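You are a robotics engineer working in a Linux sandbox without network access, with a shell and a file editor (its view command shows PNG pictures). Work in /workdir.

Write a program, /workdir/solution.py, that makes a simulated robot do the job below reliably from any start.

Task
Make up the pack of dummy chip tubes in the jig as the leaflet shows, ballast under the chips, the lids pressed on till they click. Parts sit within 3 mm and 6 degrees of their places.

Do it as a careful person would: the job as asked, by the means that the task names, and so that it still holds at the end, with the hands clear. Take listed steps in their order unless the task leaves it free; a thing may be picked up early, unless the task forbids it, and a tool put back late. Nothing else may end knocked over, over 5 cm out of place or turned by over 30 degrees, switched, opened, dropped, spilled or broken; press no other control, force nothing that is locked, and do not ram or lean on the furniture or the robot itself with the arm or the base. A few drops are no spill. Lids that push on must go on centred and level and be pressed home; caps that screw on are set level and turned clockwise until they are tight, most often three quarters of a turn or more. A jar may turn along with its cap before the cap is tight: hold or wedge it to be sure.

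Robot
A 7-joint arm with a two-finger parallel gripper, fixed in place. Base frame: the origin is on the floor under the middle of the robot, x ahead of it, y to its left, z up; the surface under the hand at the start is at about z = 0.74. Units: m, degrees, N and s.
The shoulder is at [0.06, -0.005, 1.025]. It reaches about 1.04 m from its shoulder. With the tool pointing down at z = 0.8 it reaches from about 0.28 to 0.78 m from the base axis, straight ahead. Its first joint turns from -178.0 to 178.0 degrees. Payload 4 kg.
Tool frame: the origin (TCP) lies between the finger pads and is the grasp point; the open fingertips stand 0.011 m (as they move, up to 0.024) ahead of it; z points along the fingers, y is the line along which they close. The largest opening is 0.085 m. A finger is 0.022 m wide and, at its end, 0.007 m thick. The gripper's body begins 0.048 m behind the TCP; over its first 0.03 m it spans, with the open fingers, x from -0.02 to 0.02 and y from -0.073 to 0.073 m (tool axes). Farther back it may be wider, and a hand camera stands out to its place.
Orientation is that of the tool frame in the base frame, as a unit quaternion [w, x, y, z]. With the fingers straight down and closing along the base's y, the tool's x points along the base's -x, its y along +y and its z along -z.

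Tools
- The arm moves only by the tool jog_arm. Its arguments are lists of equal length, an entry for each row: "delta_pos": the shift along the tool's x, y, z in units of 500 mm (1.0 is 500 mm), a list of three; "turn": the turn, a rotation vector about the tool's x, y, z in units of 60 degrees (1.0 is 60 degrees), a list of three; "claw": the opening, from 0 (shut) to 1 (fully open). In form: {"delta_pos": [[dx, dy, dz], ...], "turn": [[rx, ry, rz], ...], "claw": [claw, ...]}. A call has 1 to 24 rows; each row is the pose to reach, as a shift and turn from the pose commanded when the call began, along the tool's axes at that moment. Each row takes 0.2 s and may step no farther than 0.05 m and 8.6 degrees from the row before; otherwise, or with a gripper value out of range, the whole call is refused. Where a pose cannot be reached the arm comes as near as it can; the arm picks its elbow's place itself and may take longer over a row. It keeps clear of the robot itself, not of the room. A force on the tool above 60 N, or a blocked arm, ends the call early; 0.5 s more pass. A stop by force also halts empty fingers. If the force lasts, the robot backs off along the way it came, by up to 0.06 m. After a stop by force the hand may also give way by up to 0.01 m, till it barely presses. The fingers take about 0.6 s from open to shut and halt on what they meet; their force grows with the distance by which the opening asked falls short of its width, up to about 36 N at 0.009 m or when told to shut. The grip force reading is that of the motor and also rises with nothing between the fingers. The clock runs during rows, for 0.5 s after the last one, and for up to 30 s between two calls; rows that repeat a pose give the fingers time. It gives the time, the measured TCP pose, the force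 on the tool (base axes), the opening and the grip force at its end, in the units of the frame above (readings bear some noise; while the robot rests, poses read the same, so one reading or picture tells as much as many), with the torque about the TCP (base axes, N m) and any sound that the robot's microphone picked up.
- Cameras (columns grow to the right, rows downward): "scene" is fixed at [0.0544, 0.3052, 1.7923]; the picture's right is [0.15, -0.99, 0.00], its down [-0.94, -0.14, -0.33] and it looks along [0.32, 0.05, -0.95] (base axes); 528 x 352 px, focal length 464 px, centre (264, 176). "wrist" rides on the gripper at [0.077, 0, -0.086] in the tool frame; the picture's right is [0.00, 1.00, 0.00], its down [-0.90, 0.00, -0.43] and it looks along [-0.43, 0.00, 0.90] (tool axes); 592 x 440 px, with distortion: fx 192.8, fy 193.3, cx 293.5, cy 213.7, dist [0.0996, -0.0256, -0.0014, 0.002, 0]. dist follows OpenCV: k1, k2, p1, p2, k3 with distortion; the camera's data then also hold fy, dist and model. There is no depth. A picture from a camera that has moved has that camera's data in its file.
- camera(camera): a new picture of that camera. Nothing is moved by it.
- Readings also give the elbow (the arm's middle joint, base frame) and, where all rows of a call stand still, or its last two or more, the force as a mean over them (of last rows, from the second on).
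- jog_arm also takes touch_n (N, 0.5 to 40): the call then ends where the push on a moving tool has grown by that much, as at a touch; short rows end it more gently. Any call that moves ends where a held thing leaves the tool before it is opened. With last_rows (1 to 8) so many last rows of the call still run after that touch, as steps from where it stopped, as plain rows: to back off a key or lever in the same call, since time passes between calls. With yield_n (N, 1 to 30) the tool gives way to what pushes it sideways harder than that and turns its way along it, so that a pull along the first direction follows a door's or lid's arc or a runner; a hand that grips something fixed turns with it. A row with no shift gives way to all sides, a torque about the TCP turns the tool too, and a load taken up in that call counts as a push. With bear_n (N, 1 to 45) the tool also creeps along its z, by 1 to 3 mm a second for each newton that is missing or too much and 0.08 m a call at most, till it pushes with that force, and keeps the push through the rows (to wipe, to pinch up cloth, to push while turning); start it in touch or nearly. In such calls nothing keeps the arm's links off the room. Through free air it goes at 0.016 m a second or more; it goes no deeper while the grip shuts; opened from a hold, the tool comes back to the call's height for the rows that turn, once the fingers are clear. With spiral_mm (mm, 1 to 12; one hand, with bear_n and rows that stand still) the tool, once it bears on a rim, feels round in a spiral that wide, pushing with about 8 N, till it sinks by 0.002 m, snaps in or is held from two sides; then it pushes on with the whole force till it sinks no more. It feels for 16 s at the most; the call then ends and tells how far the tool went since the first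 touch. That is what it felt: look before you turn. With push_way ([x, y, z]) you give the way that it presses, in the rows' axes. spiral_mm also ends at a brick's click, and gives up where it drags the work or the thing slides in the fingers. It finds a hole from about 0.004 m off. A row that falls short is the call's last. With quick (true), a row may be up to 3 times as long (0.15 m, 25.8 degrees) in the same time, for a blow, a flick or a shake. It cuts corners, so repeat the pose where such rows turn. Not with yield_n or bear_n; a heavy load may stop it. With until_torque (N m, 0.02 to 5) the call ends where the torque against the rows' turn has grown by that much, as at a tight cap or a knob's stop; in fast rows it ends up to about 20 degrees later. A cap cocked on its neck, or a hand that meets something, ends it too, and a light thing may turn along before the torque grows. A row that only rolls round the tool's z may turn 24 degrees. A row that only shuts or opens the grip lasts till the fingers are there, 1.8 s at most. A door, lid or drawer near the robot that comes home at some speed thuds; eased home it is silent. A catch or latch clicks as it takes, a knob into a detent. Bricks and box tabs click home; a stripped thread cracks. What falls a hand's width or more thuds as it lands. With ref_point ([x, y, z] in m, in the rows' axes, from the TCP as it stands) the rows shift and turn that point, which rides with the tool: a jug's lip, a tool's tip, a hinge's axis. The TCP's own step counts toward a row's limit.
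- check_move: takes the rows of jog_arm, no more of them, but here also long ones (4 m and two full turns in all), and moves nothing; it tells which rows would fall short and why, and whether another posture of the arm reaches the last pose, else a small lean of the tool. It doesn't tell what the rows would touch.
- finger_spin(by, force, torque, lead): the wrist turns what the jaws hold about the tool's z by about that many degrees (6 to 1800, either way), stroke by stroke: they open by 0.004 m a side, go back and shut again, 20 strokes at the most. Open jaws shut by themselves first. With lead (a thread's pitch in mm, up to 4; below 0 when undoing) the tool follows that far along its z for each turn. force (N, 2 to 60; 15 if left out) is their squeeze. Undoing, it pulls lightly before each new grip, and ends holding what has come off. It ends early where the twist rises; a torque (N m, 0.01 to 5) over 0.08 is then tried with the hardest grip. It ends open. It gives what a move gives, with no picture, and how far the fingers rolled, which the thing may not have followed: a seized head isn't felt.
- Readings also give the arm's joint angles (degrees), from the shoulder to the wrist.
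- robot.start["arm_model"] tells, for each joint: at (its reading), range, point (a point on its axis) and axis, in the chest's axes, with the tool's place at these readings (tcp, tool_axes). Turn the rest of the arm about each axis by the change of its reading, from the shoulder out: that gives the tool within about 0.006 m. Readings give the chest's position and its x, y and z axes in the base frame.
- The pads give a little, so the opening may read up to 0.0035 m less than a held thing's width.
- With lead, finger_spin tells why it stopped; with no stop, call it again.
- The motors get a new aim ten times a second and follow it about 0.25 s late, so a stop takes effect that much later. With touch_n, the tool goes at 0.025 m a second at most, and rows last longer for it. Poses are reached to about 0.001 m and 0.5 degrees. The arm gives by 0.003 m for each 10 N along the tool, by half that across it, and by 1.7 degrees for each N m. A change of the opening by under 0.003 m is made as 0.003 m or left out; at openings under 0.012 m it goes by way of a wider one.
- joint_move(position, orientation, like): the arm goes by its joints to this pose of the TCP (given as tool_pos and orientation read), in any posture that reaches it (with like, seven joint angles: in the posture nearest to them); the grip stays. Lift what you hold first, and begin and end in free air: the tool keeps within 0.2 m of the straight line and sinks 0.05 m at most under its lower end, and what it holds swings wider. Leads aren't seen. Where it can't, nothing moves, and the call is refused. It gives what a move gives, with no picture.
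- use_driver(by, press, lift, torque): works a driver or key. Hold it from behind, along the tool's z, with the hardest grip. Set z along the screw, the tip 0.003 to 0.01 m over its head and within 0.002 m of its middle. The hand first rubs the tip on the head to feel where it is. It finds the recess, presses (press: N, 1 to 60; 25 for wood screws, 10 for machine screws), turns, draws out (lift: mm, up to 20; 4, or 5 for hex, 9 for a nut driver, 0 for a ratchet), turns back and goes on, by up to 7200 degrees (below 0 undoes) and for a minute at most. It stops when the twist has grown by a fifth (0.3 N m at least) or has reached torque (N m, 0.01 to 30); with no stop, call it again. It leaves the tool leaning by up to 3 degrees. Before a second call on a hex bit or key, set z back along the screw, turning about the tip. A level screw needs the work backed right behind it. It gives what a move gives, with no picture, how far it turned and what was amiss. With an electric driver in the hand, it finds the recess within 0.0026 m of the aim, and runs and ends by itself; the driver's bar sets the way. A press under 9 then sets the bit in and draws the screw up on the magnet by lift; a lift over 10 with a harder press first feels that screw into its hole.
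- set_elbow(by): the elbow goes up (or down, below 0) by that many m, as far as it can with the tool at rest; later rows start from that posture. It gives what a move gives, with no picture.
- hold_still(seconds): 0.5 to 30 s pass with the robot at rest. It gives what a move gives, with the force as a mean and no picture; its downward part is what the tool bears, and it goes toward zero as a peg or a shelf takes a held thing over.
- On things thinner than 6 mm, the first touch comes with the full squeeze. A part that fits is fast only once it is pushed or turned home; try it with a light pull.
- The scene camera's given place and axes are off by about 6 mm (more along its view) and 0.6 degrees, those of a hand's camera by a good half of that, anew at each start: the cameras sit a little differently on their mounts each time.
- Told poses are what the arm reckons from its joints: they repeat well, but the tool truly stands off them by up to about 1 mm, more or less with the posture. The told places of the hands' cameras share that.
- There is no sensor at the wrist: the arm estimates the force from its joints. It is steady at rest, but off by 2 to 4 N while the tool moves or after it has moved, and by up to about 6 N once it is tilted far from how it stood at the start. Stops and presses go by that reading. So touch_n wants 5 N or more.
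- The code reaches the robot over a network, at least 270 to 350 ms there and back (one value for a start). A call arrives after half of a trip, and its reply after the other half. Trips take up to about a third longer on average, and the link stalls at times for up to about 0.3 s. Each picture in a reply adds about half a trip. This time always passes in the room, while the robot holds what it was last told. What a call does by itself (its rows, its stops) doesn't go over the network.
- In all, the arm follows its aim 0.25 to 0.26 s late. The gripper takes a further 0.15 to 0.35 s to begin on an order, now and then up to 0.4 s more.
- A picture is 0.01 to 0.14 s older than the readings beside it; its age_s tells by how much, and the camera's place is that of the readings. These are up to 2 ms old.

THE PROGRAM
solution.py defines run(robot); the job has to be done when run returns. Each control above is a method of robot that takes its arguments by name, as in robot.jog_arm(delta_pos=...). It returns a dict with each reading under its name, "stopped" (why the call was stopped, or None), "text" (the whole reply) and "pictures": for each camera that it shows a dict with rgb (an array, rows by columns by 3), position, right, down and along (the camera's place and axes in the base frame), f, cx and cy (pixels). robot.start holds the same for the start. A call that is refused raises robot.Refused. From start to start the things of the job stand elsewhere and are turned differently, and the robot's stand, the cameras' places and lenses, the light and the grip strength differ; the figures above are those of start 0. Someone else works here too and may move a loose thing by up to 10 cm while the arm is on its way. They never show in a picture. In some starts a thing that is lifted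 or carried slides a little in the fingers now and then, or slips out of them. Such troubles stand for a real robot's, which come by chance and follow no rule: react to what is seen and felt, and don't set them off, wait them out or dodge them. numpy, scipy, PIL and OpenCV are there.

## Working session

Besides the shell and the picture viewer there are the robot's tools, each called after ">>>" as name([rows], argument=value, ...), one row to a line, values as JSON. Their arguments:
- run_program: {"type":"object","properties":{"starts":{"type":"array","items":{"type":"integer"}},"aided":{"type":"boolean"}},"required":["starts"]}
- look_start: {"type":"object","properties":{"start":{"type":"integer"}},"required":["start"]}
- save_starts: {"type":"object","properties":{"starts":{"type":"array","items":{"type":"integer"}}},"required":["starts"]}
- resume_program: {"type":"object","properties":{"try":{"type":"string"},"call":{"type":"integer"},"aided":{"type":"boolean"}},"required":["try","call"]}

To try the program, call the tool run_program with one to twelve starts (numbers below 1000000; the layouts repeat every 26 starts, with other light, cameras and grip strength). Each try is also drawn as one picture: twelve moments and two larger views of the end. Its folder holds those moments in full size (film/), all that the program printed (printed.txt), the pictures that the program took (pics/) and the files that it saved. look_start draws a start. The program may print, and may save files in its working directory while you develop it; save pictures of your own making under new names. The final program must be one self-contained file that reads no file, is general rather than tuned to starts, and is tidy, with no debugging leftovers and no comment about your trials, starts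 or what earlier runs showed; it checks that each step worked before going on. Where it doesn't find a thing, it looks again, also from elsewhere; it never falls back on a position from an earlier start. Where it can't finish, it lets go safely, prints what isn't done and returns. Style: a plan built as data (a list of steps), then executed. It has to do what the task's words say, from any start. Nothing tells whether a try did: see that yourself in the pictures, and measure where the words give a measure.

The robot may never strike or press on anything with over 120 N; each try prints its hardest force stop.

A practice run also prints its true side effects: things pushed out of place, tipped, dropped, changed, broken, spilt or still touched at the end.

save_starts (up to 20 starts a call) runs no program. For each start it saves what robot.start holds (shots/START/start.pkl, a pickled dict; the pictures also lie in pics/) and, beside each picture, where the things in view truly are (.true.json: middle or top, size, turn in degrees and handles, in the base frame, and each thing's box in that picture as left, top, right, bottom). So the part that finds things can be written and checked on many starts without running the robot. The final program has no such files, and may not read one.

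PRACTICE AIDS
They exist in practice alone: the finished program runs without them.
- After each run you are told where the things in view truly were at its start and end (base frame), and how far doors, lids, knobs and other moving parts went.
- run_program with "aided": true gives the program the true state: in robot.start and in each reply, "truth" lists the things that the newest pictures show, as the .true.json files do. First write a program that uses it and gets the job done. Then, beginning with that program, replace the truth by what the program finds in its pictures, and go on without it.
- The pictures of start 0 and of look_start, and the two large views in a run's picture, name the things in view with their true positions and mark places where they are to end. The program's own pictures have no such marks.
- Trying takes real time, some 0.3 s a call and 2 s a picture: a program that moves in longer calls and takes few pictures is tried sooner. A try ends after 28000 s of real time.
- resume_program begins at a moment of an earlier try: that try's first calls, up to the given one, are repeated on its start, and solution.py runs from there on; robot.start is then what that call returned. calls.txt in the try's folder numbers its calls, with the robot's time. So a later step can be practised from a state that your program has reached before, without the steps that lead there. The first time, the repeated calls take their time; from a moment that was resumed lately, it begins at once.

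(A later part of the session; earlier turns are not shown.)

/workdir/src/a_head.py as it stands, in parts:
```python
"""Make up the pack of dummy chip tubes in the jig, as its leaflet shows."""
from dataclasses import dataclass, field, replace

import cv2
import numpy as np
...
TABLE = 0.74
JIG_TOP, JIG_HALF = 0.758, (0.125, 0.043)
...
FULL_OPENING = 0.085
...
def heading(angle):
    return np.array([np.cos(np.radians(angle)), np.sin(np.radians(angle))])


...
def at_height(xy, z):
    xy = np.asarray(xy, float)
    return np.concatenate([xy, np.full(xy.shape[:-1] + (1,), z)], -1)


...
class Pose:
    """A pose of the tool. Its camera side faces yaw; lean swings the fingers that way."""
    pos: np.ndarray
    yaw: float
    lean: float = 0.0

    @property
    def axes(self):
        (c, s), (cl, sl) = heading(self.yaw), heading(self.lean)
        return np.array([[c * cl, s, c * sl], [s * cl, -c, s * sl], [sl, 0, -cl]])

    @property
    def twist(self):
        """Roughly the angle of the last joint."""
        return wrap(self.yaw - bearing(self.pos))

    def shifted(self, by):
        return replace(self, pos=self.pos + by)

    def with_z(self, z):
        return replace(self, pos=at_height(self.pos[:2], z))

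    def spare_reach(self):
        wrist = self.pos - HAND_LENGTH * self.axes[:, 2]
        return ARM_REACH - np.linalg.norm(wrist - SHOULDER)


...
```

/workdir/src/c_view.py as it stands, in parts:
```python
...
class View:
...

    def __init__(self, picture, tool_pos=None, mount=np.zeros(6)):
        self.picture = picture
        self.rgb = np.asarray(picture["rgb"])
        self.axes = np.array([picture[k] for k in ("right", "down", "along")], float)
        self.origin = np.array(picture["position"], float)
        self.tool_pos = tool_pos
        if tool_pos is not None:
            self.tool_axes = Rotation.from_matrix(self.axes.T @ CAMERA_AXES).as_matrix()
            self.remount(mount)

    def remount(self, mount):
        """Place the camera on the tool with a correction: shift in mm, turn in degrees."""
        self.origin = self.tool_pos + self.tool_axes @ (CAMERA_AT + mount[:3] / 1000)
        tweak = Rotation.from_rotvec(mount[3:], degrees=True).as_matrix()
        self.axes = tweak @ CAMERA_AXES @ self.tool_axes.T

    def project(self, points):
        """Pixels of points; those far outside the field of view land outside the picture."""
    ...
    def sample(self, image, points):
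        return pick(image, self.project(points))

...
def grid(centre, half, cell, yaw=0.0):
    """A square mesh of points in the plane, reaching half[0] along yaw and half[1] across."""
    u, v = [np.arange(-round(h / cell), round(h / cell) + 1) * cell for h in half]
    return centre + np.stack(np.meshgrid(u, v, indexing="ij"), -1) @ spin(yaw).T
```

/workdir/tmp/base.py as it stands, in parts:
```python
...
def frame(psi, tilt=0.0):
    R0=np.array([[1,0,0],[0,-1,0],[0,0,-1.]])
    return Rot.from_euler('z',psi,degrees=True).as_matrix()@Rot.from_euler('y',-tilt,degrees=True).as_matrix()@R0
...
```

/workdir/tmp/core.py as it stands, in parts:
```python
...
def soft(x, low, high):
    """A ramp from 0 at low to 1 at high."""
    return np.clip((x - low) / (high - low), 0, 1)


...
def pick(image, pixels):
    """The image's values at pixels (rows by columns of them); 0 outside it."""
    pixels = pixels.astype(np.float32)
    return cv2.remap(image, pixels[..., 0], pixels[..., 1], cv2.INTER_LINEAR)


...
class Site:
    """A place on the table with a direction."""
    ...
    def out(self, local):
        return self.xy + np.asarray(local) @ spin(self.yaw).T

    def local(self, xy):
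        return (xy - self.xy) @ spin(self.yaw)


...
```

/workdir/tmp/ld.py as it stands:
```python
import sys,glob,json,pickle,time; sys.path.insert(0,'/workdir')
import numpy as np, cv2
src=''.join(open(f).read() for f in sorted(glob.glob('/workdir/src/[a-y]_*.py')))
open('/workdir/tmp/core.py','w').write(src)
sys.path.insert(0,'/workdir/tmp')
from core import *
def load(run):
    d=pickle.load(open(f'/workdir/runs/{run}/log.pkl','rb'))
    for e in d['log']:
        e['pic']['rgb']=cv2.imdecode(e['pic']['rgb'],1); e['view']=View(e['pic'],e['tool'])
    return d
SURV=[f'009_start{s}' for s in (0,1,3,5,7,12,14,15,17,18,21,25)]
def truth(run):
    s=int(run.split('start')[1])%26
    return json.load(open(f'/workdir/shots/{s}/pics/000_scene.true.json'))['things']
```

View /workdir/tmp/a.png

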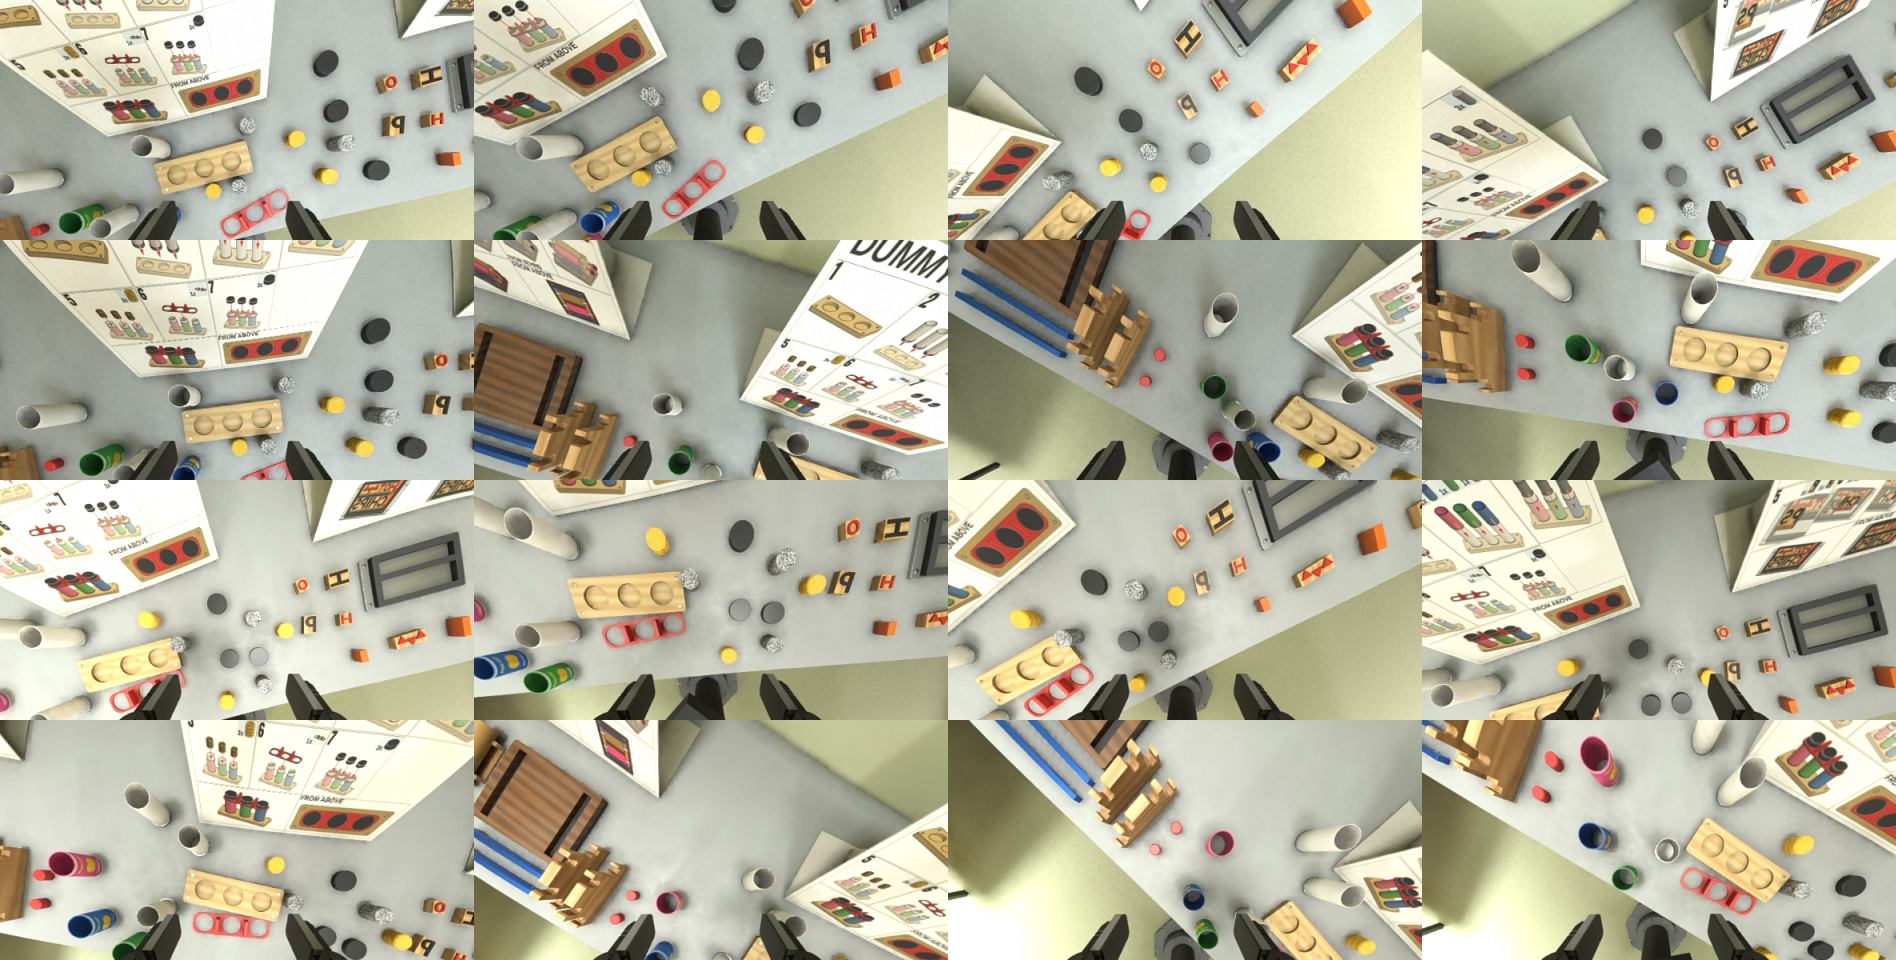

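```bash
cd /workdir && cat > tmp/v1.py <<'E'
from ld import *
import glob,os
for r in ('006_start0','007_start0'):
    F=sorted(glob.glob(f'/workdir/runs/{r}/w*.pkl'))
    print(r,[(os.path.basename(f)[1:-4],pickle.load(open(f,'rb'))['tag']) for f in F][:60])
E
cd tmp && python3 v1.py
```

```text
006_start0 [('0', 'above'), ('1', 'gripped'), ('10', 'high'), ('11', 'hover'), ('12', 'down'), ('13', 'released'), ('14', 'above'), ('15', 'gripped'), ('16', 'lifted'), ('17', 'high'), ('18', 'hover'), ('19', 'down'), ('2', 'lifted'), ('20', 'released'), ('21', 'above'), ('22', 'gripped'), ('23', 'lifted'), ('24', 'high'), ('25', 'hover'), ('26', 'down'), ('27', 'released'), ('28', 'above'), ('29', 'gripped'), ('3', 'high'), ('30', 'lifted'), ('31', 'high'), ('32', 'hover'), ('33', 'down'), ('34', 'released'), ('35', 'above'), ('36', 'gripped'), ('37', 'lifted'), ('38', 'high'), ('39', 'hover'), ('4', 'hover'), ('40', 'down'), ('41', 'released'), ('42', 'above'), ('43', 'gripped'), ('44', 'lifted'), ('45', 'high'), ('46', 'hover'), ('47', 'down'), ('48', 'released'), ('5', 'down'), ('6', 'released'), ('7', 'above'), ('8', 'gripped'), ('9', 'lifted')]
007_start0 [('0', '')]
```

```bash
cd /workdir && cat > tmp/v1.py <<'E'
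from ld import *
ims=[]
for i in (3,10,17,24,31,38,45,46):
    d=pickle.load(open(f'/workdir/runs/006_start0/w{i}.pkl','rb'))
    ims.append(cv2.resize(d['c']['rgb'][60:350,200:390,::-1],None,fx=2.4,fy=2.4,interpolation=cv2.INTER_CUBIC))
cv2.imwrite('/workdir/tmp/a.png',np.vstack([np.hstack(ims[i:i+4]) for i in range(0,8,4)]))
E
cd tmp && python3 v1.py
```

```text
(no output)
```

View /workdir/tmp/a.png

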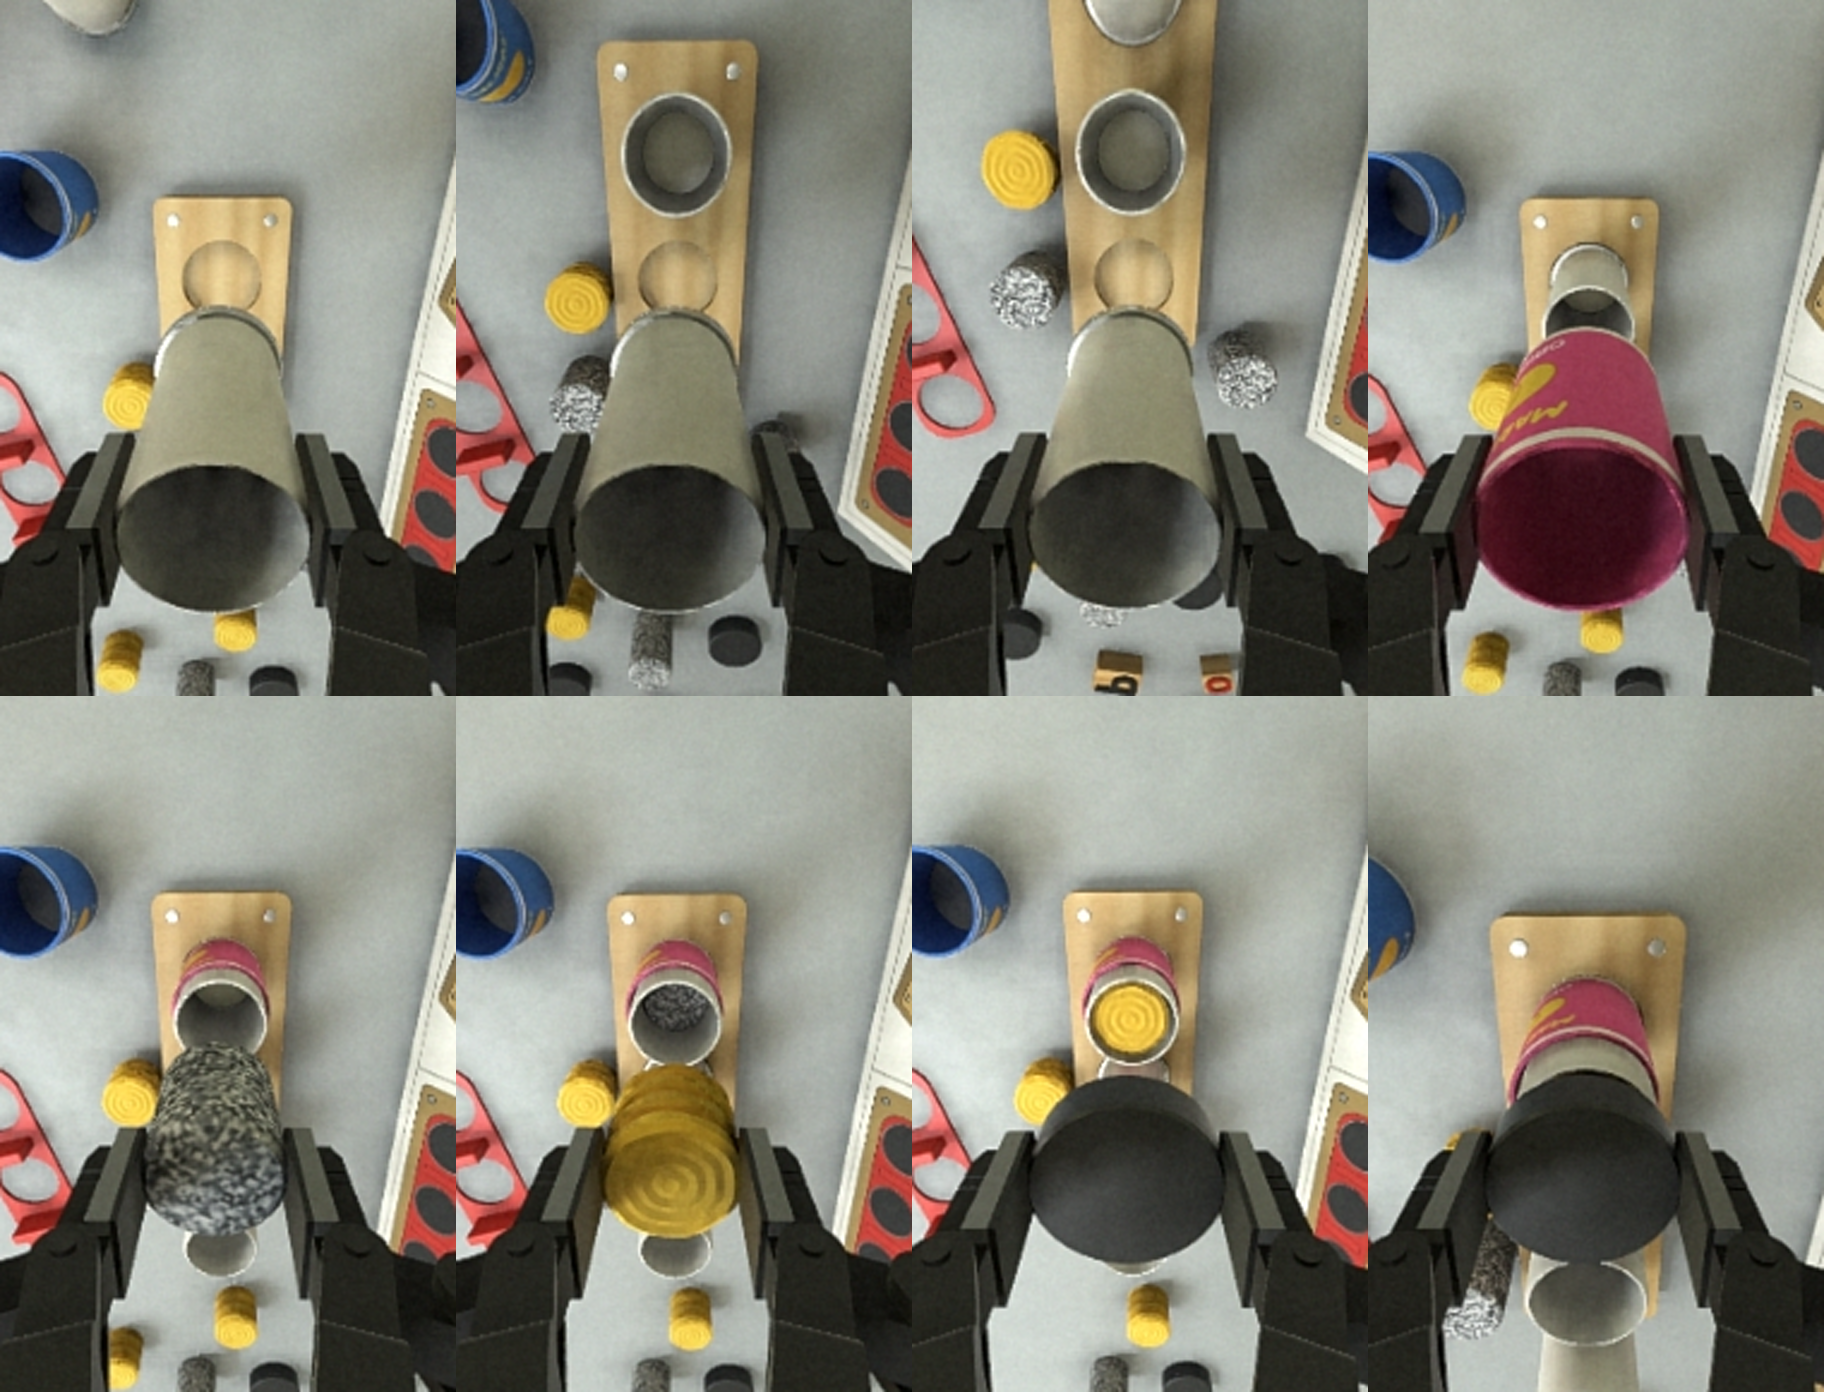

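```bash
cd /workdir && python3 - <<'E'
s=open('src/a_head.py').read()
s+='''
def tip_ahead(gap):
    """How far the fingertips stand ahead of the TCP at this opening."""
    return np.sqrt(0.0571 ** 2 - (gap / 2 - 0.0054) ** 2) - 0.0324


def hand_pieces(gap):
    """The hand as convex clouds of points in the tool frame."""
    tip, y = tip_ahead(gap), gap / 2

    def piece(front, back, spacing):
        """Between two sections, each given as (x from, x to, y from, y to, z)."""
        steps = lambda a, b: np.linspace(a, b, int(np.ceil(abs(b - a) / spacing)) + 1)
        sections = np.linspace(front, back, len(steps(front[4], back[4])))
        return np.array([[a, b, z] for x0, x1, y0, y1, z in sections
                         for a in steps(x0, x1) for b in steps(y0, y1)])

    pad = (-0.011, 0.011, y, y + 0.0135, tip - 0.0375)
    knuckle = (-0.014, 0.014, y - 0.004, y + 0.031, tip - 0.052)
    finger = [piece((-0.011, 0.011, y, y + 0.007, tip), pad, 0.008), piece(pad, knuckle, 0.012),
              piece((-0.02, 0.02, 0, y + 0.031, -0.048), (-0.02, 0.02, 0, 0.073, -0.085), 0.015)]
    palm = piece((-0.037, 0.037, -0.037, 0.037, -0.07), (-0.055, 0.04, -0.04, 0.04, -0.12), 0.02)
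    camera = piece((0.06, 0.102, -0.02, 0.02, -0.077), (0.04, 0.102, -0.045, 0.045, -0.17), 0.02)
    return finger + [points * (1, -1, 1) for points in finger] + [palm, camera]

'''
open('src/a_head.py','w').write(s)
s=open('src/c_view.py').read()
s=s.replace('''    def __init__(self, picture, tool_pos=None, mount=np.zeros(6)):
        self.picture = picture
        self.rgb = np.asarray(picture["rgb"])
''','''    def __init__(self, picture, tool_pos=None, gap=FULL_OPENING, mount=np.zeros(6)):
        self.picture, self.gap = picture, gap
        self.log = np.log(np.asarray(picture["rgb"], np.float32) + 8)
''')
s=s.replace('''    @property
    def log(self):
        return np.log(self.rgb.astype(np.float32) + 8)
''','''    @cached_property
    def clear(self):
        """1 where the picture shows the room, 0 where it shows the hand."""
        mask = np.zeros(self.log.shape[:2], np.uint8)
        if self.tool_pos is not None:
            for points in hand_pieces(self.gap)[:-1]:
                pixels = self.project(self.tool_pos + points @ self.tool_axes.T)
                pixels = pixels[pixels[:, 0] > -100].astype(np.int32)
                if len(pixels):
                    cv2.fillConvexPoly(mask, cv2.convexHull(pixels), 1)
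        return 1 - cv2.dilate(mask, np.ones((5, 5), np.uint8)).astype(np.float32)

    def balance(self, table_points):
        """Split the picture into lightness, redness and yellowness, each 0 for the table."""
        r, g, b = cv2.split(self.log)
        tones = cv2.merge([(r + g + b) / 3, r - g, g - b])
        seen = self.sample(self.clear, table_points) > 0.99
        samples = self.sample(tones, table_points)[seen] if seen.any() else tones.reshape(-1, 3)
        self.tones = tones - np.median(samples, 0)
        self.light, self.red, self.yellow = cv2.split(self.tones)
        return self
''')
open('src/c_view.py','w').write(s)
s=open('src/a_head.py').read()
s=s.replace("from dataclasses import dataclass, field, replace\n","from dataclasses import dataclass, field, replace\nfrom functools import cached_property\n")
open('src/a_head.py','w').write(s)
E
cat >> tmp/ld.py <<'E'
np.set_printoptions(suppress=True,precision=3,linewidth=170)
def prep(run):
    d=load(run); m,xy,yaw=pickle.load(open('/workdir/tmp/cal.pkl','rb'))[run]; jig=Site(xy,yaw)
    V=[e['view'] for e in d['log']]
    for v in V:
        v.remount(m); v.balance(at_height(grid(jig.xy,(0.5,0.11),0.01,jig.yaw),TABLE)); v.rgb=v.picture['rgb']
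    T={}
    for t in truth(run)+[t for e in d['log'] for t in e['truth'] or []]:
        T[(t['name'],round(t['centre'][0],2),round(t['centre'][1],2))]=t
    U=[]
    for t in T.values():
        if not any(u['name']==t['name'] and np.hypot(*(np.array(u['centre'])-t['centre'])[:2])<0.03 for u in U): U.append(t)
    return V,jig,U
E
cat > tmp/v2.py <<'E'
from ld import *
import collections
print([ (round(w,3),round(tip_ahead(w),4),round(0.011+np.sqrt(0.0571**2-(0.0371-(0.085-w)/2)**2)-0.0434,4)) for w in (0.085,0.05,0.02)])
S=collections.defaultdict(list)
for run in SURV:
    V,jig,T=prep(run)
    print(run,len(T),end='; ')
    for v in V:
        hf=np.abs(v.light-cv2.GaussianBlur(v.light,(0,0),1.5)); hf=cv2.blur(hf,(5,5))
        im=np.dstack([v.tones,hf])
        for t in T:
            if 'carrier' in t['name']:
                P=at_height(Site(np.array(t['centre'][:2]),t['yaw']).out([[[u,w] for u in(-0.057,-0.017,0.017,0.057) for w in (-0.025,0.025)]]),0.744)
            else:
                r=t['size'][0]/2*(0.9 if 'sleeve' in t['name'] else 0.55)
                P=at_height(np.array(t['centre'][:2])+r*heading(np.arange(0,360,20)).T[None],t['foot_top_z'][1])
            if v.sample(v.clear,P).min()>0.99 and np.linalg.norm(P[0,0,:2]-v.origin[:2])<0.25: S[t['name']].append(np.median(v.sample(im,P)[0],0))
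        P=at_height(grid(jig.xy,(0.4,0.1),0.03,jig.yaw),TABLE); ok=v.sample(v.clear,P)>0.99
        for t in T: ok&=np.linalg.norm(P[...,:2]-t['centre'][:2],axis=-1)>0.12
        ok&=(np.abs(jig.local(P[...,:2]))>(0.16,0.07)).any(-1)
        S['table']+=list(v.sample(im,P)[ok])
        P=at_height(jig.out([[[0.037,0.03],[-0.037,0.03],[0.037,-0.03]]]),JIG_TOP); ok=v.sample(v.clear,P)>0.99
        S['wood']+=list(v.sample(im,P)[ok])
print()
for k,v in S.items(): print('%-16s'%k,len(v),*[np.percentile(np.array(v)[:,i],[2,20,50,80,98]).round(2) for i in range(4)])
V,jig,T=prep(SURV[0]); v=V[3]
cv2.imwrite('a.png',(v.rgb[...,::-1]*(0.6+0.4*v.clear[...,None])+(1-v.clear[...,None])*(0,0,70)).astype(np.uint8))
E
cd tmp && python3 v2.py
```

```text
[(0.085, np.float64(0.011), np.float64(0.011)), (0.05, np.float64(0.0212), np.float64(0.0212)), (0.02, np.float64(0.0245), np.float64(0.0245))]
009_start0 17; 009_start1 16; 009_start3 16; 009_start5 16; 009_start7 17; 009_start12 16; 009_start14 16; 009_start15 16; 009_start17 19; 009_start18 16; 009_start21 19; 009_start25 16; 
ballast weight   181 [-0.14 -0.06 -0.    0.04  0.14] [-0.02 -0.    0.    0.01  0.02] [-0.03 -0.02 -0.01 -0.    0.02] [0.04 0.06 0.09 0.12 0.14]
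fake chip stack  160 [-0.21 -0.11 -0.05 -0.01  0.06] [0.01 0.08 0.14 0.2  0.22] [0.56 0.73 0.85 0.95 1.02] [0.01 0.02 0.02 0.03 0.05]
plain tube       165 [-0.98 -0.83 -0.67 -0.51 -0.38] [0.02 0.03 0.04 0.05 0.05] [0.02 0.04 0.06 0.09 0.13] [0.01 0.01 0.02 0.04 0.06]
tube carrier     88 [-0.48 -0.36 -0.3  -0.22 -0.06] [0.59 0.67 0.75 0.83 0.94] [-0.02 -0.    0.02  0.04  0.06] [0.02 0.03 0.03 0.05 0.08]
table            139 [-0.03  0.01  0.06  0.19  0.22] [-0.02 -0.01 -0.01 -0.    0.01] [-0.02 -0.01 -0.    0.    0.02] [0.   0.   0.   0.01 0.01]
wood             402 [-0.14 -0.    0.06  0.1   0.17] [0.05 0.13 0.16 0.17 0.19] [0.26 0.29 0.32 0.35 0.39] [0.   0.01 0.01 0.01 0.02]
blue sleeve      47 [-1.09 -0.92 -0.82 -0.67 -0.61] [-0.59 -0.45 -0.35 -0.28 -0.22] [-0.61 -0.53 -0.47 -0.4  -0.35] [0.09 0.11 0.14 0.17 0.2 ]
green sleeve     48 [-1.24 -1.08 -0.89 -0.76 -0.65] [-0.85 -0.64 -0.5  -0.42 -0.35] [0.34 0.39 0.47 0.61 0.76] [0.1  0.13 0.15 0.19 0.22]
tube lid         126 [-0.96 -0.88 -0.72 -0.38 -0.19] [-0.02 -0.    0.01  0.02  0.03] [-0.07 -0.04 -0.02  0.01  0.03] [0.   0.01 0.01 0.02 0.02]
pink sleeve      44 [-0.78 -0.7  -0.6  -0.52 -0.41] [0.48 0.59 0.71 0.92 1.  ] [-0.5  -0.39 -0.31 -0.24 -0.2 ] [0.1  0.11 0.13 0.15 0.18]
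spindle cap      4 [-0.43 -0.4  -0.34 -0.28 -0.23] [0.76 0.8  0.88 0.95 0.99] [0.01 0.02 0.03 0.05 0.06] [0.03 0.03 0.04 0.04 0.04]
large letter p block 2 [-0.3  -0.29 -0.28 -0.27 -0.26] [0.14 0.15 0.15 0.15 0.15] [0.19 0.19 0.19 0.19 0.19] [0.11 0.11 0.12 0.13 0.13]
small letter o block 2 [-0.44 -0.43 -0.43 -0.42 -0.42] [0.59 0.59 0.61 0.62 0.63] [0.31 0.31 0.32 0.33 0.34] [0.13 0.13 0.14 0.14 0.14]
```

View /workdir/tmp/a.png

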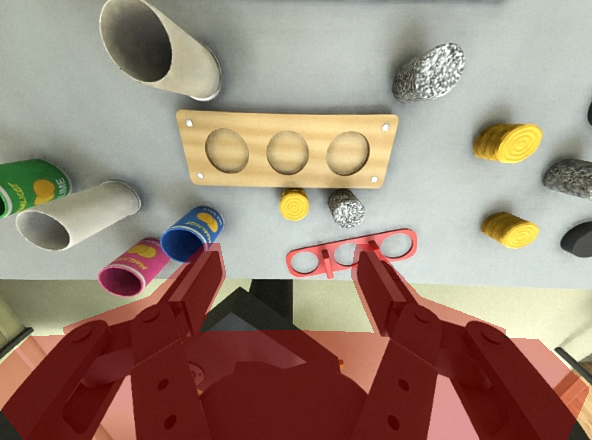

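```bash
cd /workdir && cat > src/e_parts.py <<'E'

# ---------------------------------------------------------------- finding the parts

def grey(view):
    return soft(np.hypot(view.red, view.yellow), 0.3, 0.18)


def speckled(view):
    grain = np.abs(view.light - cv2.GaussianBlur(view.light, (0, 0), 1.5))
    grain = cv2.erode(cv2.blur(grain, (3, 3)), np.ones((2, 2), np.uint8))
    return soft(cv2.medianBlur(grain, 5), 0.012, 0.035) * grey(view)


@dataclass(frozen=True)
class Kind:
    """A sort of part: its size, how to grip it, and which pixels look like it (0 to 1)."""
    name: str
    radius: float
    height: float
    wall: float
    grip_depth: float
    squeeze: float
    looks: object


TUBE = Kind("tube", 0.0225, 0.095, 0.0015, 0.030, 0.004,
            lambda v: soft(v.light, -0.1, -0.4) * grey(v))
PINK = Kind("pink sleeve", 0.0255, 0.068, 0.002, 0.025, 0.003,
            lambda v: soft(v.red, 0.25, 0.45) * soft(v.yellow, -0.08, -0.2))
GREEN = replace(PINK, name="green sleeve",
                looks=lambda v: soft(v.red, -0.15, -0.3) * soft(v.yellow, 0.1, 0.25))
BLUE = replace(PINK, name="blue sleeve",
               looks=lambda v: soft(v.red, -0.08, -0.2) * soft(v.yellow, -0.15, -0.3))
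BALLAST = Kind("ballast", 0.0195, 0.050, 0, 0.014, 0.010, speckled)
CHIPS = Kind("chip stack", 0.0195, 0.036, 0, 0.012, 0.004,
             lambda v: soft(v.yellow, 0.42, 0.58) * soft(v.red, 0.5, 0.35))
LID = Kind("lid", 0.026, 0.016, 0, 0.012, 0.004, lambda v: soft(v.light, -0.05, -0.25) * grey(v))
CARRIER = Kind("carrier", 0.020, 0.028, 0, 0.016, 0.006,
               lambda v: soft(v.red, 0.3, 0.5) * soft(np.abs(v.yellow - 0.04), 0.25, 0.15))

CELL = 0.002


def roundness(image, radius):
    """How well the edges in a flat image line up with a circle about each cell (up to 1)."""
    du, dv = [cv2.Sobel(image, -1, *order).reshape(*image.shape[:2], -1) / 8
              for order in ((0, 1), (1, 0))]
    uu, vv, uv = (du * du).sum(-1), (dv * dv).sum(-1), (du * dv).sum(-1)
    strength = uu + vv + 0.03 ** 2
    offsets = grid(np.zeros(2), (radius + 0.006,) * 2, CELL)
    ring = np.exp(-((np.linalg.norm(offsets, axis=-1) - radius) / 0.002) ** 2)
    double = 2 * np.arctan2(offsets[..., 1], offsets[..., 0])
    return (cv2.filter2D((uu - vv) / strength, -1, ring * np.cos(double) / ring.sum())
            + cv2.filter2D(2 * uv / strength, -1, ring * np.sin(double) / ring.sum()))


def disc_mean(image, inner, outer):
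    distance = np.linalg.norm(grid(np.zeros(2), (outer, outer), CELL), axis=-1)
    ring = (distance >= inner) & (distance <= outer)
    return cv2.filter2D(image, -1, ring / ring.sum())


def round_scores(views, kind, mesh):
    """How much each cell looks like the middle of a standing part, over all the views."""
    total, weights = 0.0, 0.3
    tops = at_height(mesh, TABLE + kind.height)
    for view in views:
        pixels = view.project(tops)
        looks = pick(kind.looks(view), pixels)
        edges = looks * 0.3 if kind is BALLAST else pick(view.tones, pixels)
        fill = disc_mean(looks, 0.7 * kind.radius if kind.wall else 0, 0.88 * kind.radius)
        seen = disc_mean(pick(view.clear, pixels), 0, kind.radius + 0.004) > 0.97
        weight = seen * soft(np.linalg.norm(tops - view.origin, axis=-1), 0.6, 0.3)
        total = total + weight * fill * roundness(edges, kind.radius - kind.wall / 2)
        weights = weights + weight
    return total / weights


def peaks(scores, mesh, least):
    """Scores and places of the local maxima, the best first."""
    tops = (scores >= cv2.dilate(scores, np.ones((19, 19), np.uint8))) & (scores > least)
    return sorted(zip(scores[tops], mesh[tops]), key=lambda peak: -peak[0])
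E
cat > tmp/t_det.py <<'E'
from ld import *
NAMES={TUBE:'plain tube',PINK:'pink sleeve',GREEN:'green sleeve',BLUE:'blue sleeve',BALLAST:'ballast weight',CHIPS:'fake chip stack',LID:'tube lid'}
for run in SURV:
    V,jig,T=prep(run); t0=time.time(); mesh=grid(jig.xy,(0.56,0.32),CELL,jig.yaw); out=[]
    for k,n in NAMES.items():
        P=peaks(round_scores(V,k,mesh),mesh,0.02); tt=[np.array(t['centre'][:2]) for t in T if t['name']==n]
        tr=[max([(s,np.linalg.norm(p-c)) for s,p in P if np.linalg.norm(p-c)<0.01]+[(0,0)]) for c in tt]
        fa=[(s,p) for s,p in P if min(np.linalg.norm(p-c) for c in tt)>=0.01]+[(0,jig.xy)]
        out.append('%s %.2f/%.2f e%.0f'%(k.name[:4],min(tr)[0],fa[0][0],1000*max(e for _,e in tr))+(' @%s'%jig.local(fa[0][1]).round(2) if fa[0][0]>0.5*min(tr)[0] else ''))
    print(run[9:],'%.1fs'%(time.time()-t0),' | '.join(out))
E
cd tmp && python3 t_det.py
```

```text
0 5.4s tube 0.40/0.30 e2 @[0.29 0.21] | pink 0.69/0.08 e0 | gree 0.77/0.09 e1 | blue 0.68/0.00 e2 | ball 0.39/0.16 e2 | chip 0.77/0.22 e1 | lid 0.61/0.23 e1
1 5.1s tube 0.32/0.59 e2 @[-0.39 -0.17] | pink 0.71/0.11 e2 | gree 0.82/0.04 e1 | blue 0.76/0.10 e2 | ball 0.24/0.15 e4 @[-0.37  0.1 ] | chip 0.68/0.24 e1 | lid 0.56/0.29 e3 @[-0.32  0.24]
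3 5.0s tube 0.33/0.37 e1 @[-0.17  0.23] | pink 0.73/0.05 e2 | gree 0.79/0.03 e3 | blue 0.73/0.00 e2 | ball 0.39/0.14 e3 | chip 0.75/0.21 e2 | lid 0.77/0.32 e0
5 5.6s tube 0.39/0.38 e2 @[-0.35  0.2 ] | pink 0.77/0.00 e1 | gree 0.76/0.03 e2 | blue 0.73/0.00 e2 | ball 0.21/0.15 e4 @[-0.47  0.02] | chip 0.75/0.19 e2 | lid 0.64/0.32 e3
7 5.9s tube 0.49/0.39 e3 @[-0.29  0.1 ] | pink 0.81/0.03 e1 | gree 0.78/0.06 e1 | blue 0.63/0.07 e1 | ball 0.35/0.15 e2 | chip 0.72/0.21 e2 | lid 0.60/0.28 e2
12 5.6s tube 0.41/0.35 e2 @[-0.36  0.2 ] | pink 0.76/0.00 e2 | gree 0.74/0.05 e1 | blue 0.75/0.00 e2 | ball 0.27/0.12 e2 | chip 0.70/0.16 e2 | lid 0.60/0.28 e1
14 5.6s tube 0.34/0.35 e2 @[-0.28  0.22] | pink 0.78/0.00 e1 | gree 0.73/0.08 e2 | blue 0.77/0.10 e1 | ball 0.25/0.14 e2 @[0.26 0.24] | chip 0.72/0.27 e1 | lid 0.72/0.31 e3
15 5.6s tube 0.47/0.37 e2 @[-0.32  0.21] | pink 0.70/0.10 e3 | gree 0.62/0.07 e1 | blue 0.76/0.10 e3 | ball 0.40/0.14 e2 | chip 0.75/0.15 e3 | lid 0.66/0.32 e2
17 5.4s tube 0.42/0.38 e2 @[-0.34  0.22] | pink 0.70/0.10 e2 | gree 0.75/0.05 e3 | blue 0.80/0.04 e2 | ball 0.41/0.16 e1 | chip 0.74/0.17 e2 | lid 0.61/0.32 e1 @[-0.33  0.26]
18 5.2s tube 0.46/0.68 e3 @[-0.32  0.13] | pink 0.78/0.05 e1 | gree 0.79/0.03 e2 | blue 0.74/0.02 e1 | ball 0.30/0.17 e2 @[-0.47  0.03] | chip 0.52/0.23 e2 | lid 0.62/0.27 e2
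21 5.2s tube 0.45/0.38 e2 @[-0.31  0.22] | pink 0.77/0.09 e2 | gree 0.75/0.09 e1 | blue 0.73/0.08 e1 | ball 0.00/0.21 e2 @[-0.19  0.17] | chip 0.73/0.22 e1 | lid 0.65/0.28 e3
25 5.0s tube 0.36/0.40 e2 @[-0.32  0.09] | pink 0.78/0.00 e1 | gree 0.80/0.05 e1 | blue 0.77/0.07 e2 | ball 0.42/0.15 e2 | chip 0.70/0.20 e4 | lid 0.70/0.28 e2
```

```bash
cd /workdir && cat > tmp/v1.py <<'E'
from ld import *
ims=[]
for run,idx in (('009_start21',(6,7,8,9)),('009_start1',(6,7,8,3))):
    V,jig,T=prep(run)
    print([jig.local(np.array(t['centre'][:2])).round(2) for t in T if 'ballast' in t['name']])
    ims.append(np.hstack([V[i].rgb[:300,:,::-1] for i in idx]))
    ims.append(np.hstack([np.dstack([(speckled(V[i])[:300]*255).astype(np.uint8)]*3) for i in idx]))
cv2.imwrite('/workdir/tmp/a.png',cv2.resize(np.vstack(ims),None,fx=0.8,fy=0.8,interpolation=cv2.INTER_AREA))
E
cd tmp && python3 v1.py
```

```text
[array([-0.19,  0.18]), array([-0.34, -0.02]), array([-0.07, -0.1 ])]
[array([-0.39,  0.1 ]), array([-0.21, -0.01]), array([ 0.03, -0.06])]
```

View /workdir/tmp/a.png

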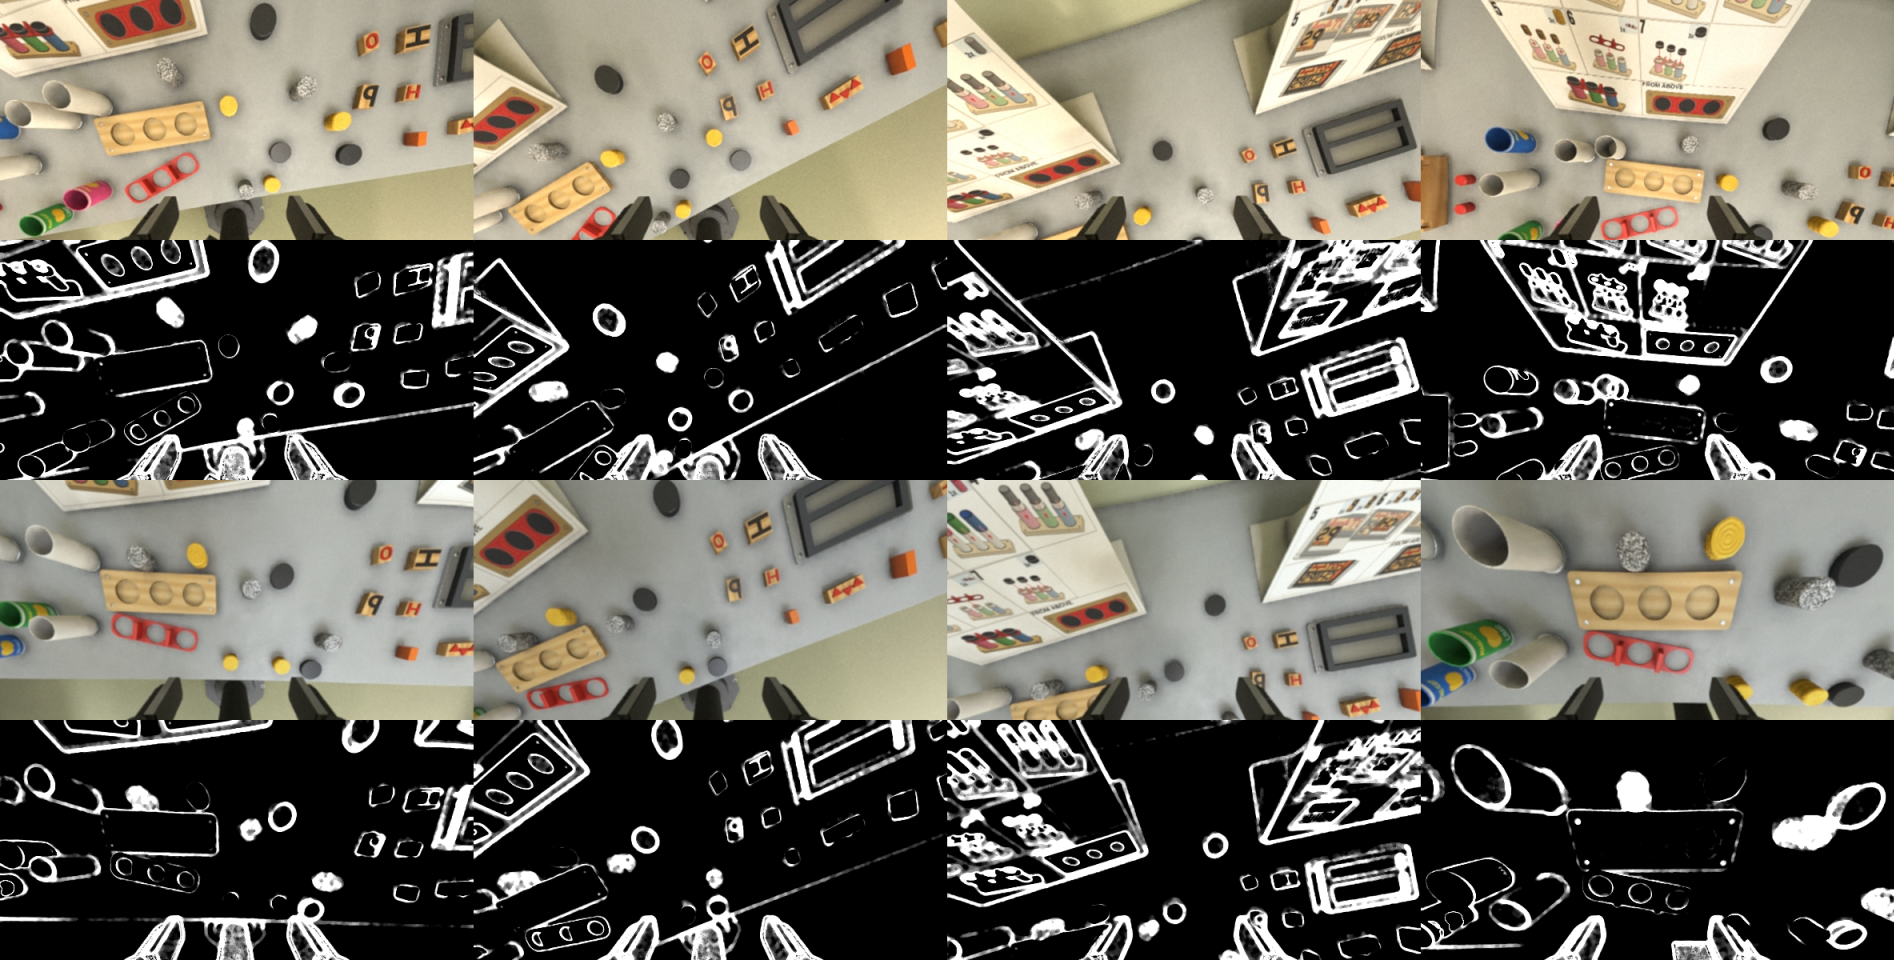

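```bash
cd /workdir && python3 - <<'E'
s=open('src/e_parts.py').read()
a=s.index("    grain = np.abs"); b=s.index("@dataclass")
s=s[:a]+'''    fine = view.light - cv2.GaussianBlur(view.light, (0, 0), 2)
    grain = np.sqrt(np.abs(cv2.cornerMinEigenVal(fine, 5)))
    return soft(grain, 0.012, 0.03) * grey(view)


'''+s[b:]
s=s.replace("lambda v: soft(v.light, -0.1, -0.4) * grey(v))","lambda v: soft(v.light, -0.1, -0.4) * soft(v.red + v.yellow, -0.01, 0.07) * grey(v))")
s=s.replace('''        edges = looks * 0.3 if kind is BALLAST else pick(view.tones, pixels)
''','')
s=s.replace('''        total = total + weight * fill * roundness(edges, kind.radius - kind.wall / 2)
''','''        if kind is BALLAST:
            outline = fill - disc_mean(looks, kind.radius + 0.004, kind.radius + 0.01)
        else:
            outline = roundness(pick(view.tones, pixels), kind.radius - kind.wall / 2)
        total = total + weight * fill * outline
''')
open('src/e_parts.py','w').write(s)
E
cd tmp && python3 t_det.py
```

```text
0 5.0s tube 0.34/0.29 e1 @[0.29 0.21] | pink 0.69/0.08 e0 | gree 0.77/0.09 e1 | blue 0.68/0.00 e2 | ball 0.51/0.30 e5 @[-0.04 -0.16] | chip 0.77/0.22 e1 | lid 0.61/0.23 e1
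1 4.8s tube 0.30/0.36 e2 @[-0.34  0.2 ] | pink 0.71/0.11 e2 | gree 0.82/0.04 e1 | blue 0.76/0.10 e2 | ball 0.54/0.31 e3 @[-0.17 -0.01] | chip 0.68/0.24 e1 | lid 0.56/0.29 e3 @[-0.32  0.24]
3 4.8s tube 0.30/0.37 e1 @[-0.17  0.23] | pink 0.73/0.05 e2 | gree 0.79/0.03 e3 | blue 0.73/0.00 e2 | ball 0.60/0.43 e1 @[-0.35  0.32] | chip 0.75/0.21 e2 | lid 0.77/0.32 e0
5 4.8s tube 0.35/0.36 e2 @[-0.35  0.2 ] | pink 0.77/0.00 e1 | gree 0.76/0.03 e2 | blue 0.73/0.00 e2 | ball 0.39/0.27 e3 @[-0.47  0.01] | chip 0.75/0.19 e2 | lid 0.64/0.32 e3
7 4.7s tube 0.48/0.35 e3 @[-0.17  0.22] | pink 0.81/0.03 e1 | gree 0.78/0.06 e1 | blue 0.63/0.07 e1 | ball 0.53/0.31 e2 @[-0.35  0.29] | chip 0.72/0.21 e2 | lid 0.60/0.28 e2
12 4.9s tube 0.40/0.35 e2 @[-0.36  0.2 ] | pink 0.76/0.00 e2 | gree 0.74/0.05 e1 | blue 0.75/0.00 e2 | ball 0.36/0.28 e2 @[ 0.51 -0.19] | chip 0.70/0.16 e2 | lid 0.60/0.28 e1
14 5.1s tube 0.30/0.32 e2 @[-0.28  0.22] | pink 0.78/0.00 e1 | gree 0.73/0.08 e2 | blue 0.77/0.10 e1 | ball 0.52/0.36 e2 @[-0.13 -0.19] | chip 0.72/0.27 e1 | lid 0.72/0.31 e3
15 5.2s tube 0.47/0.36 e2 @[-0.32  0.21] | pink 0.70/0.10 e3 | gree 0.62/0.07 e1 | blue 0.76/0.10 e3 | ball 0.56/0.33 e2 @[-0.34  0.28] | chip 0.75/0.15 e3 | lid 0.66/0.32 e2
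17 5.0s tube 0.37/0.38 e2 @[-0.34  0.22] | pink 0.70/0.10 e2 | gree 0.75/0.05 e3 | blue 0.80/0.04 e2 | ball 0.61/0.36 e1 @[-0.17 -0.04] | chip 0.74/0.17 e2 | lid 0.61/0.32 e1 @[-0.33  0.26]
18 5.0s tube 0.45/0.32 e3 @[-0.18  0.22] | pink 0.78/0.05 e1 | gree 0.79/0.03 e2 | blue 0.74/0.02 e1 | ball 0.45/0.38 e2 @[-0.07 -0.17] | chip 0.52/0.23 e2 | lid 0.62/0.27 e2
21 4.8s tube 0.42/0.38 e1 @[-0.31  0.22] | pink 0.77/0.09 e2 | gree 0.75/0.09 e1 | blue 0.73/0.08 e1 | ball 0.00/0.37 e2 @[-0.19  0.16] | chip 0.73/0.22 e1 | lid 0.65/0.28 e3
25 5.2s tube 0.33/0.34 e1 @[-0.33  0.22] | pink 0.78/0.00 e1 | gree 0.80/0.05 e1 | blue 0.77/0.07 e2 | ball 0.62/0.36 e2 @[-0.35  0.29] | chip 0.70/0.20 e4 | lid 0.70/0.28 e2
```

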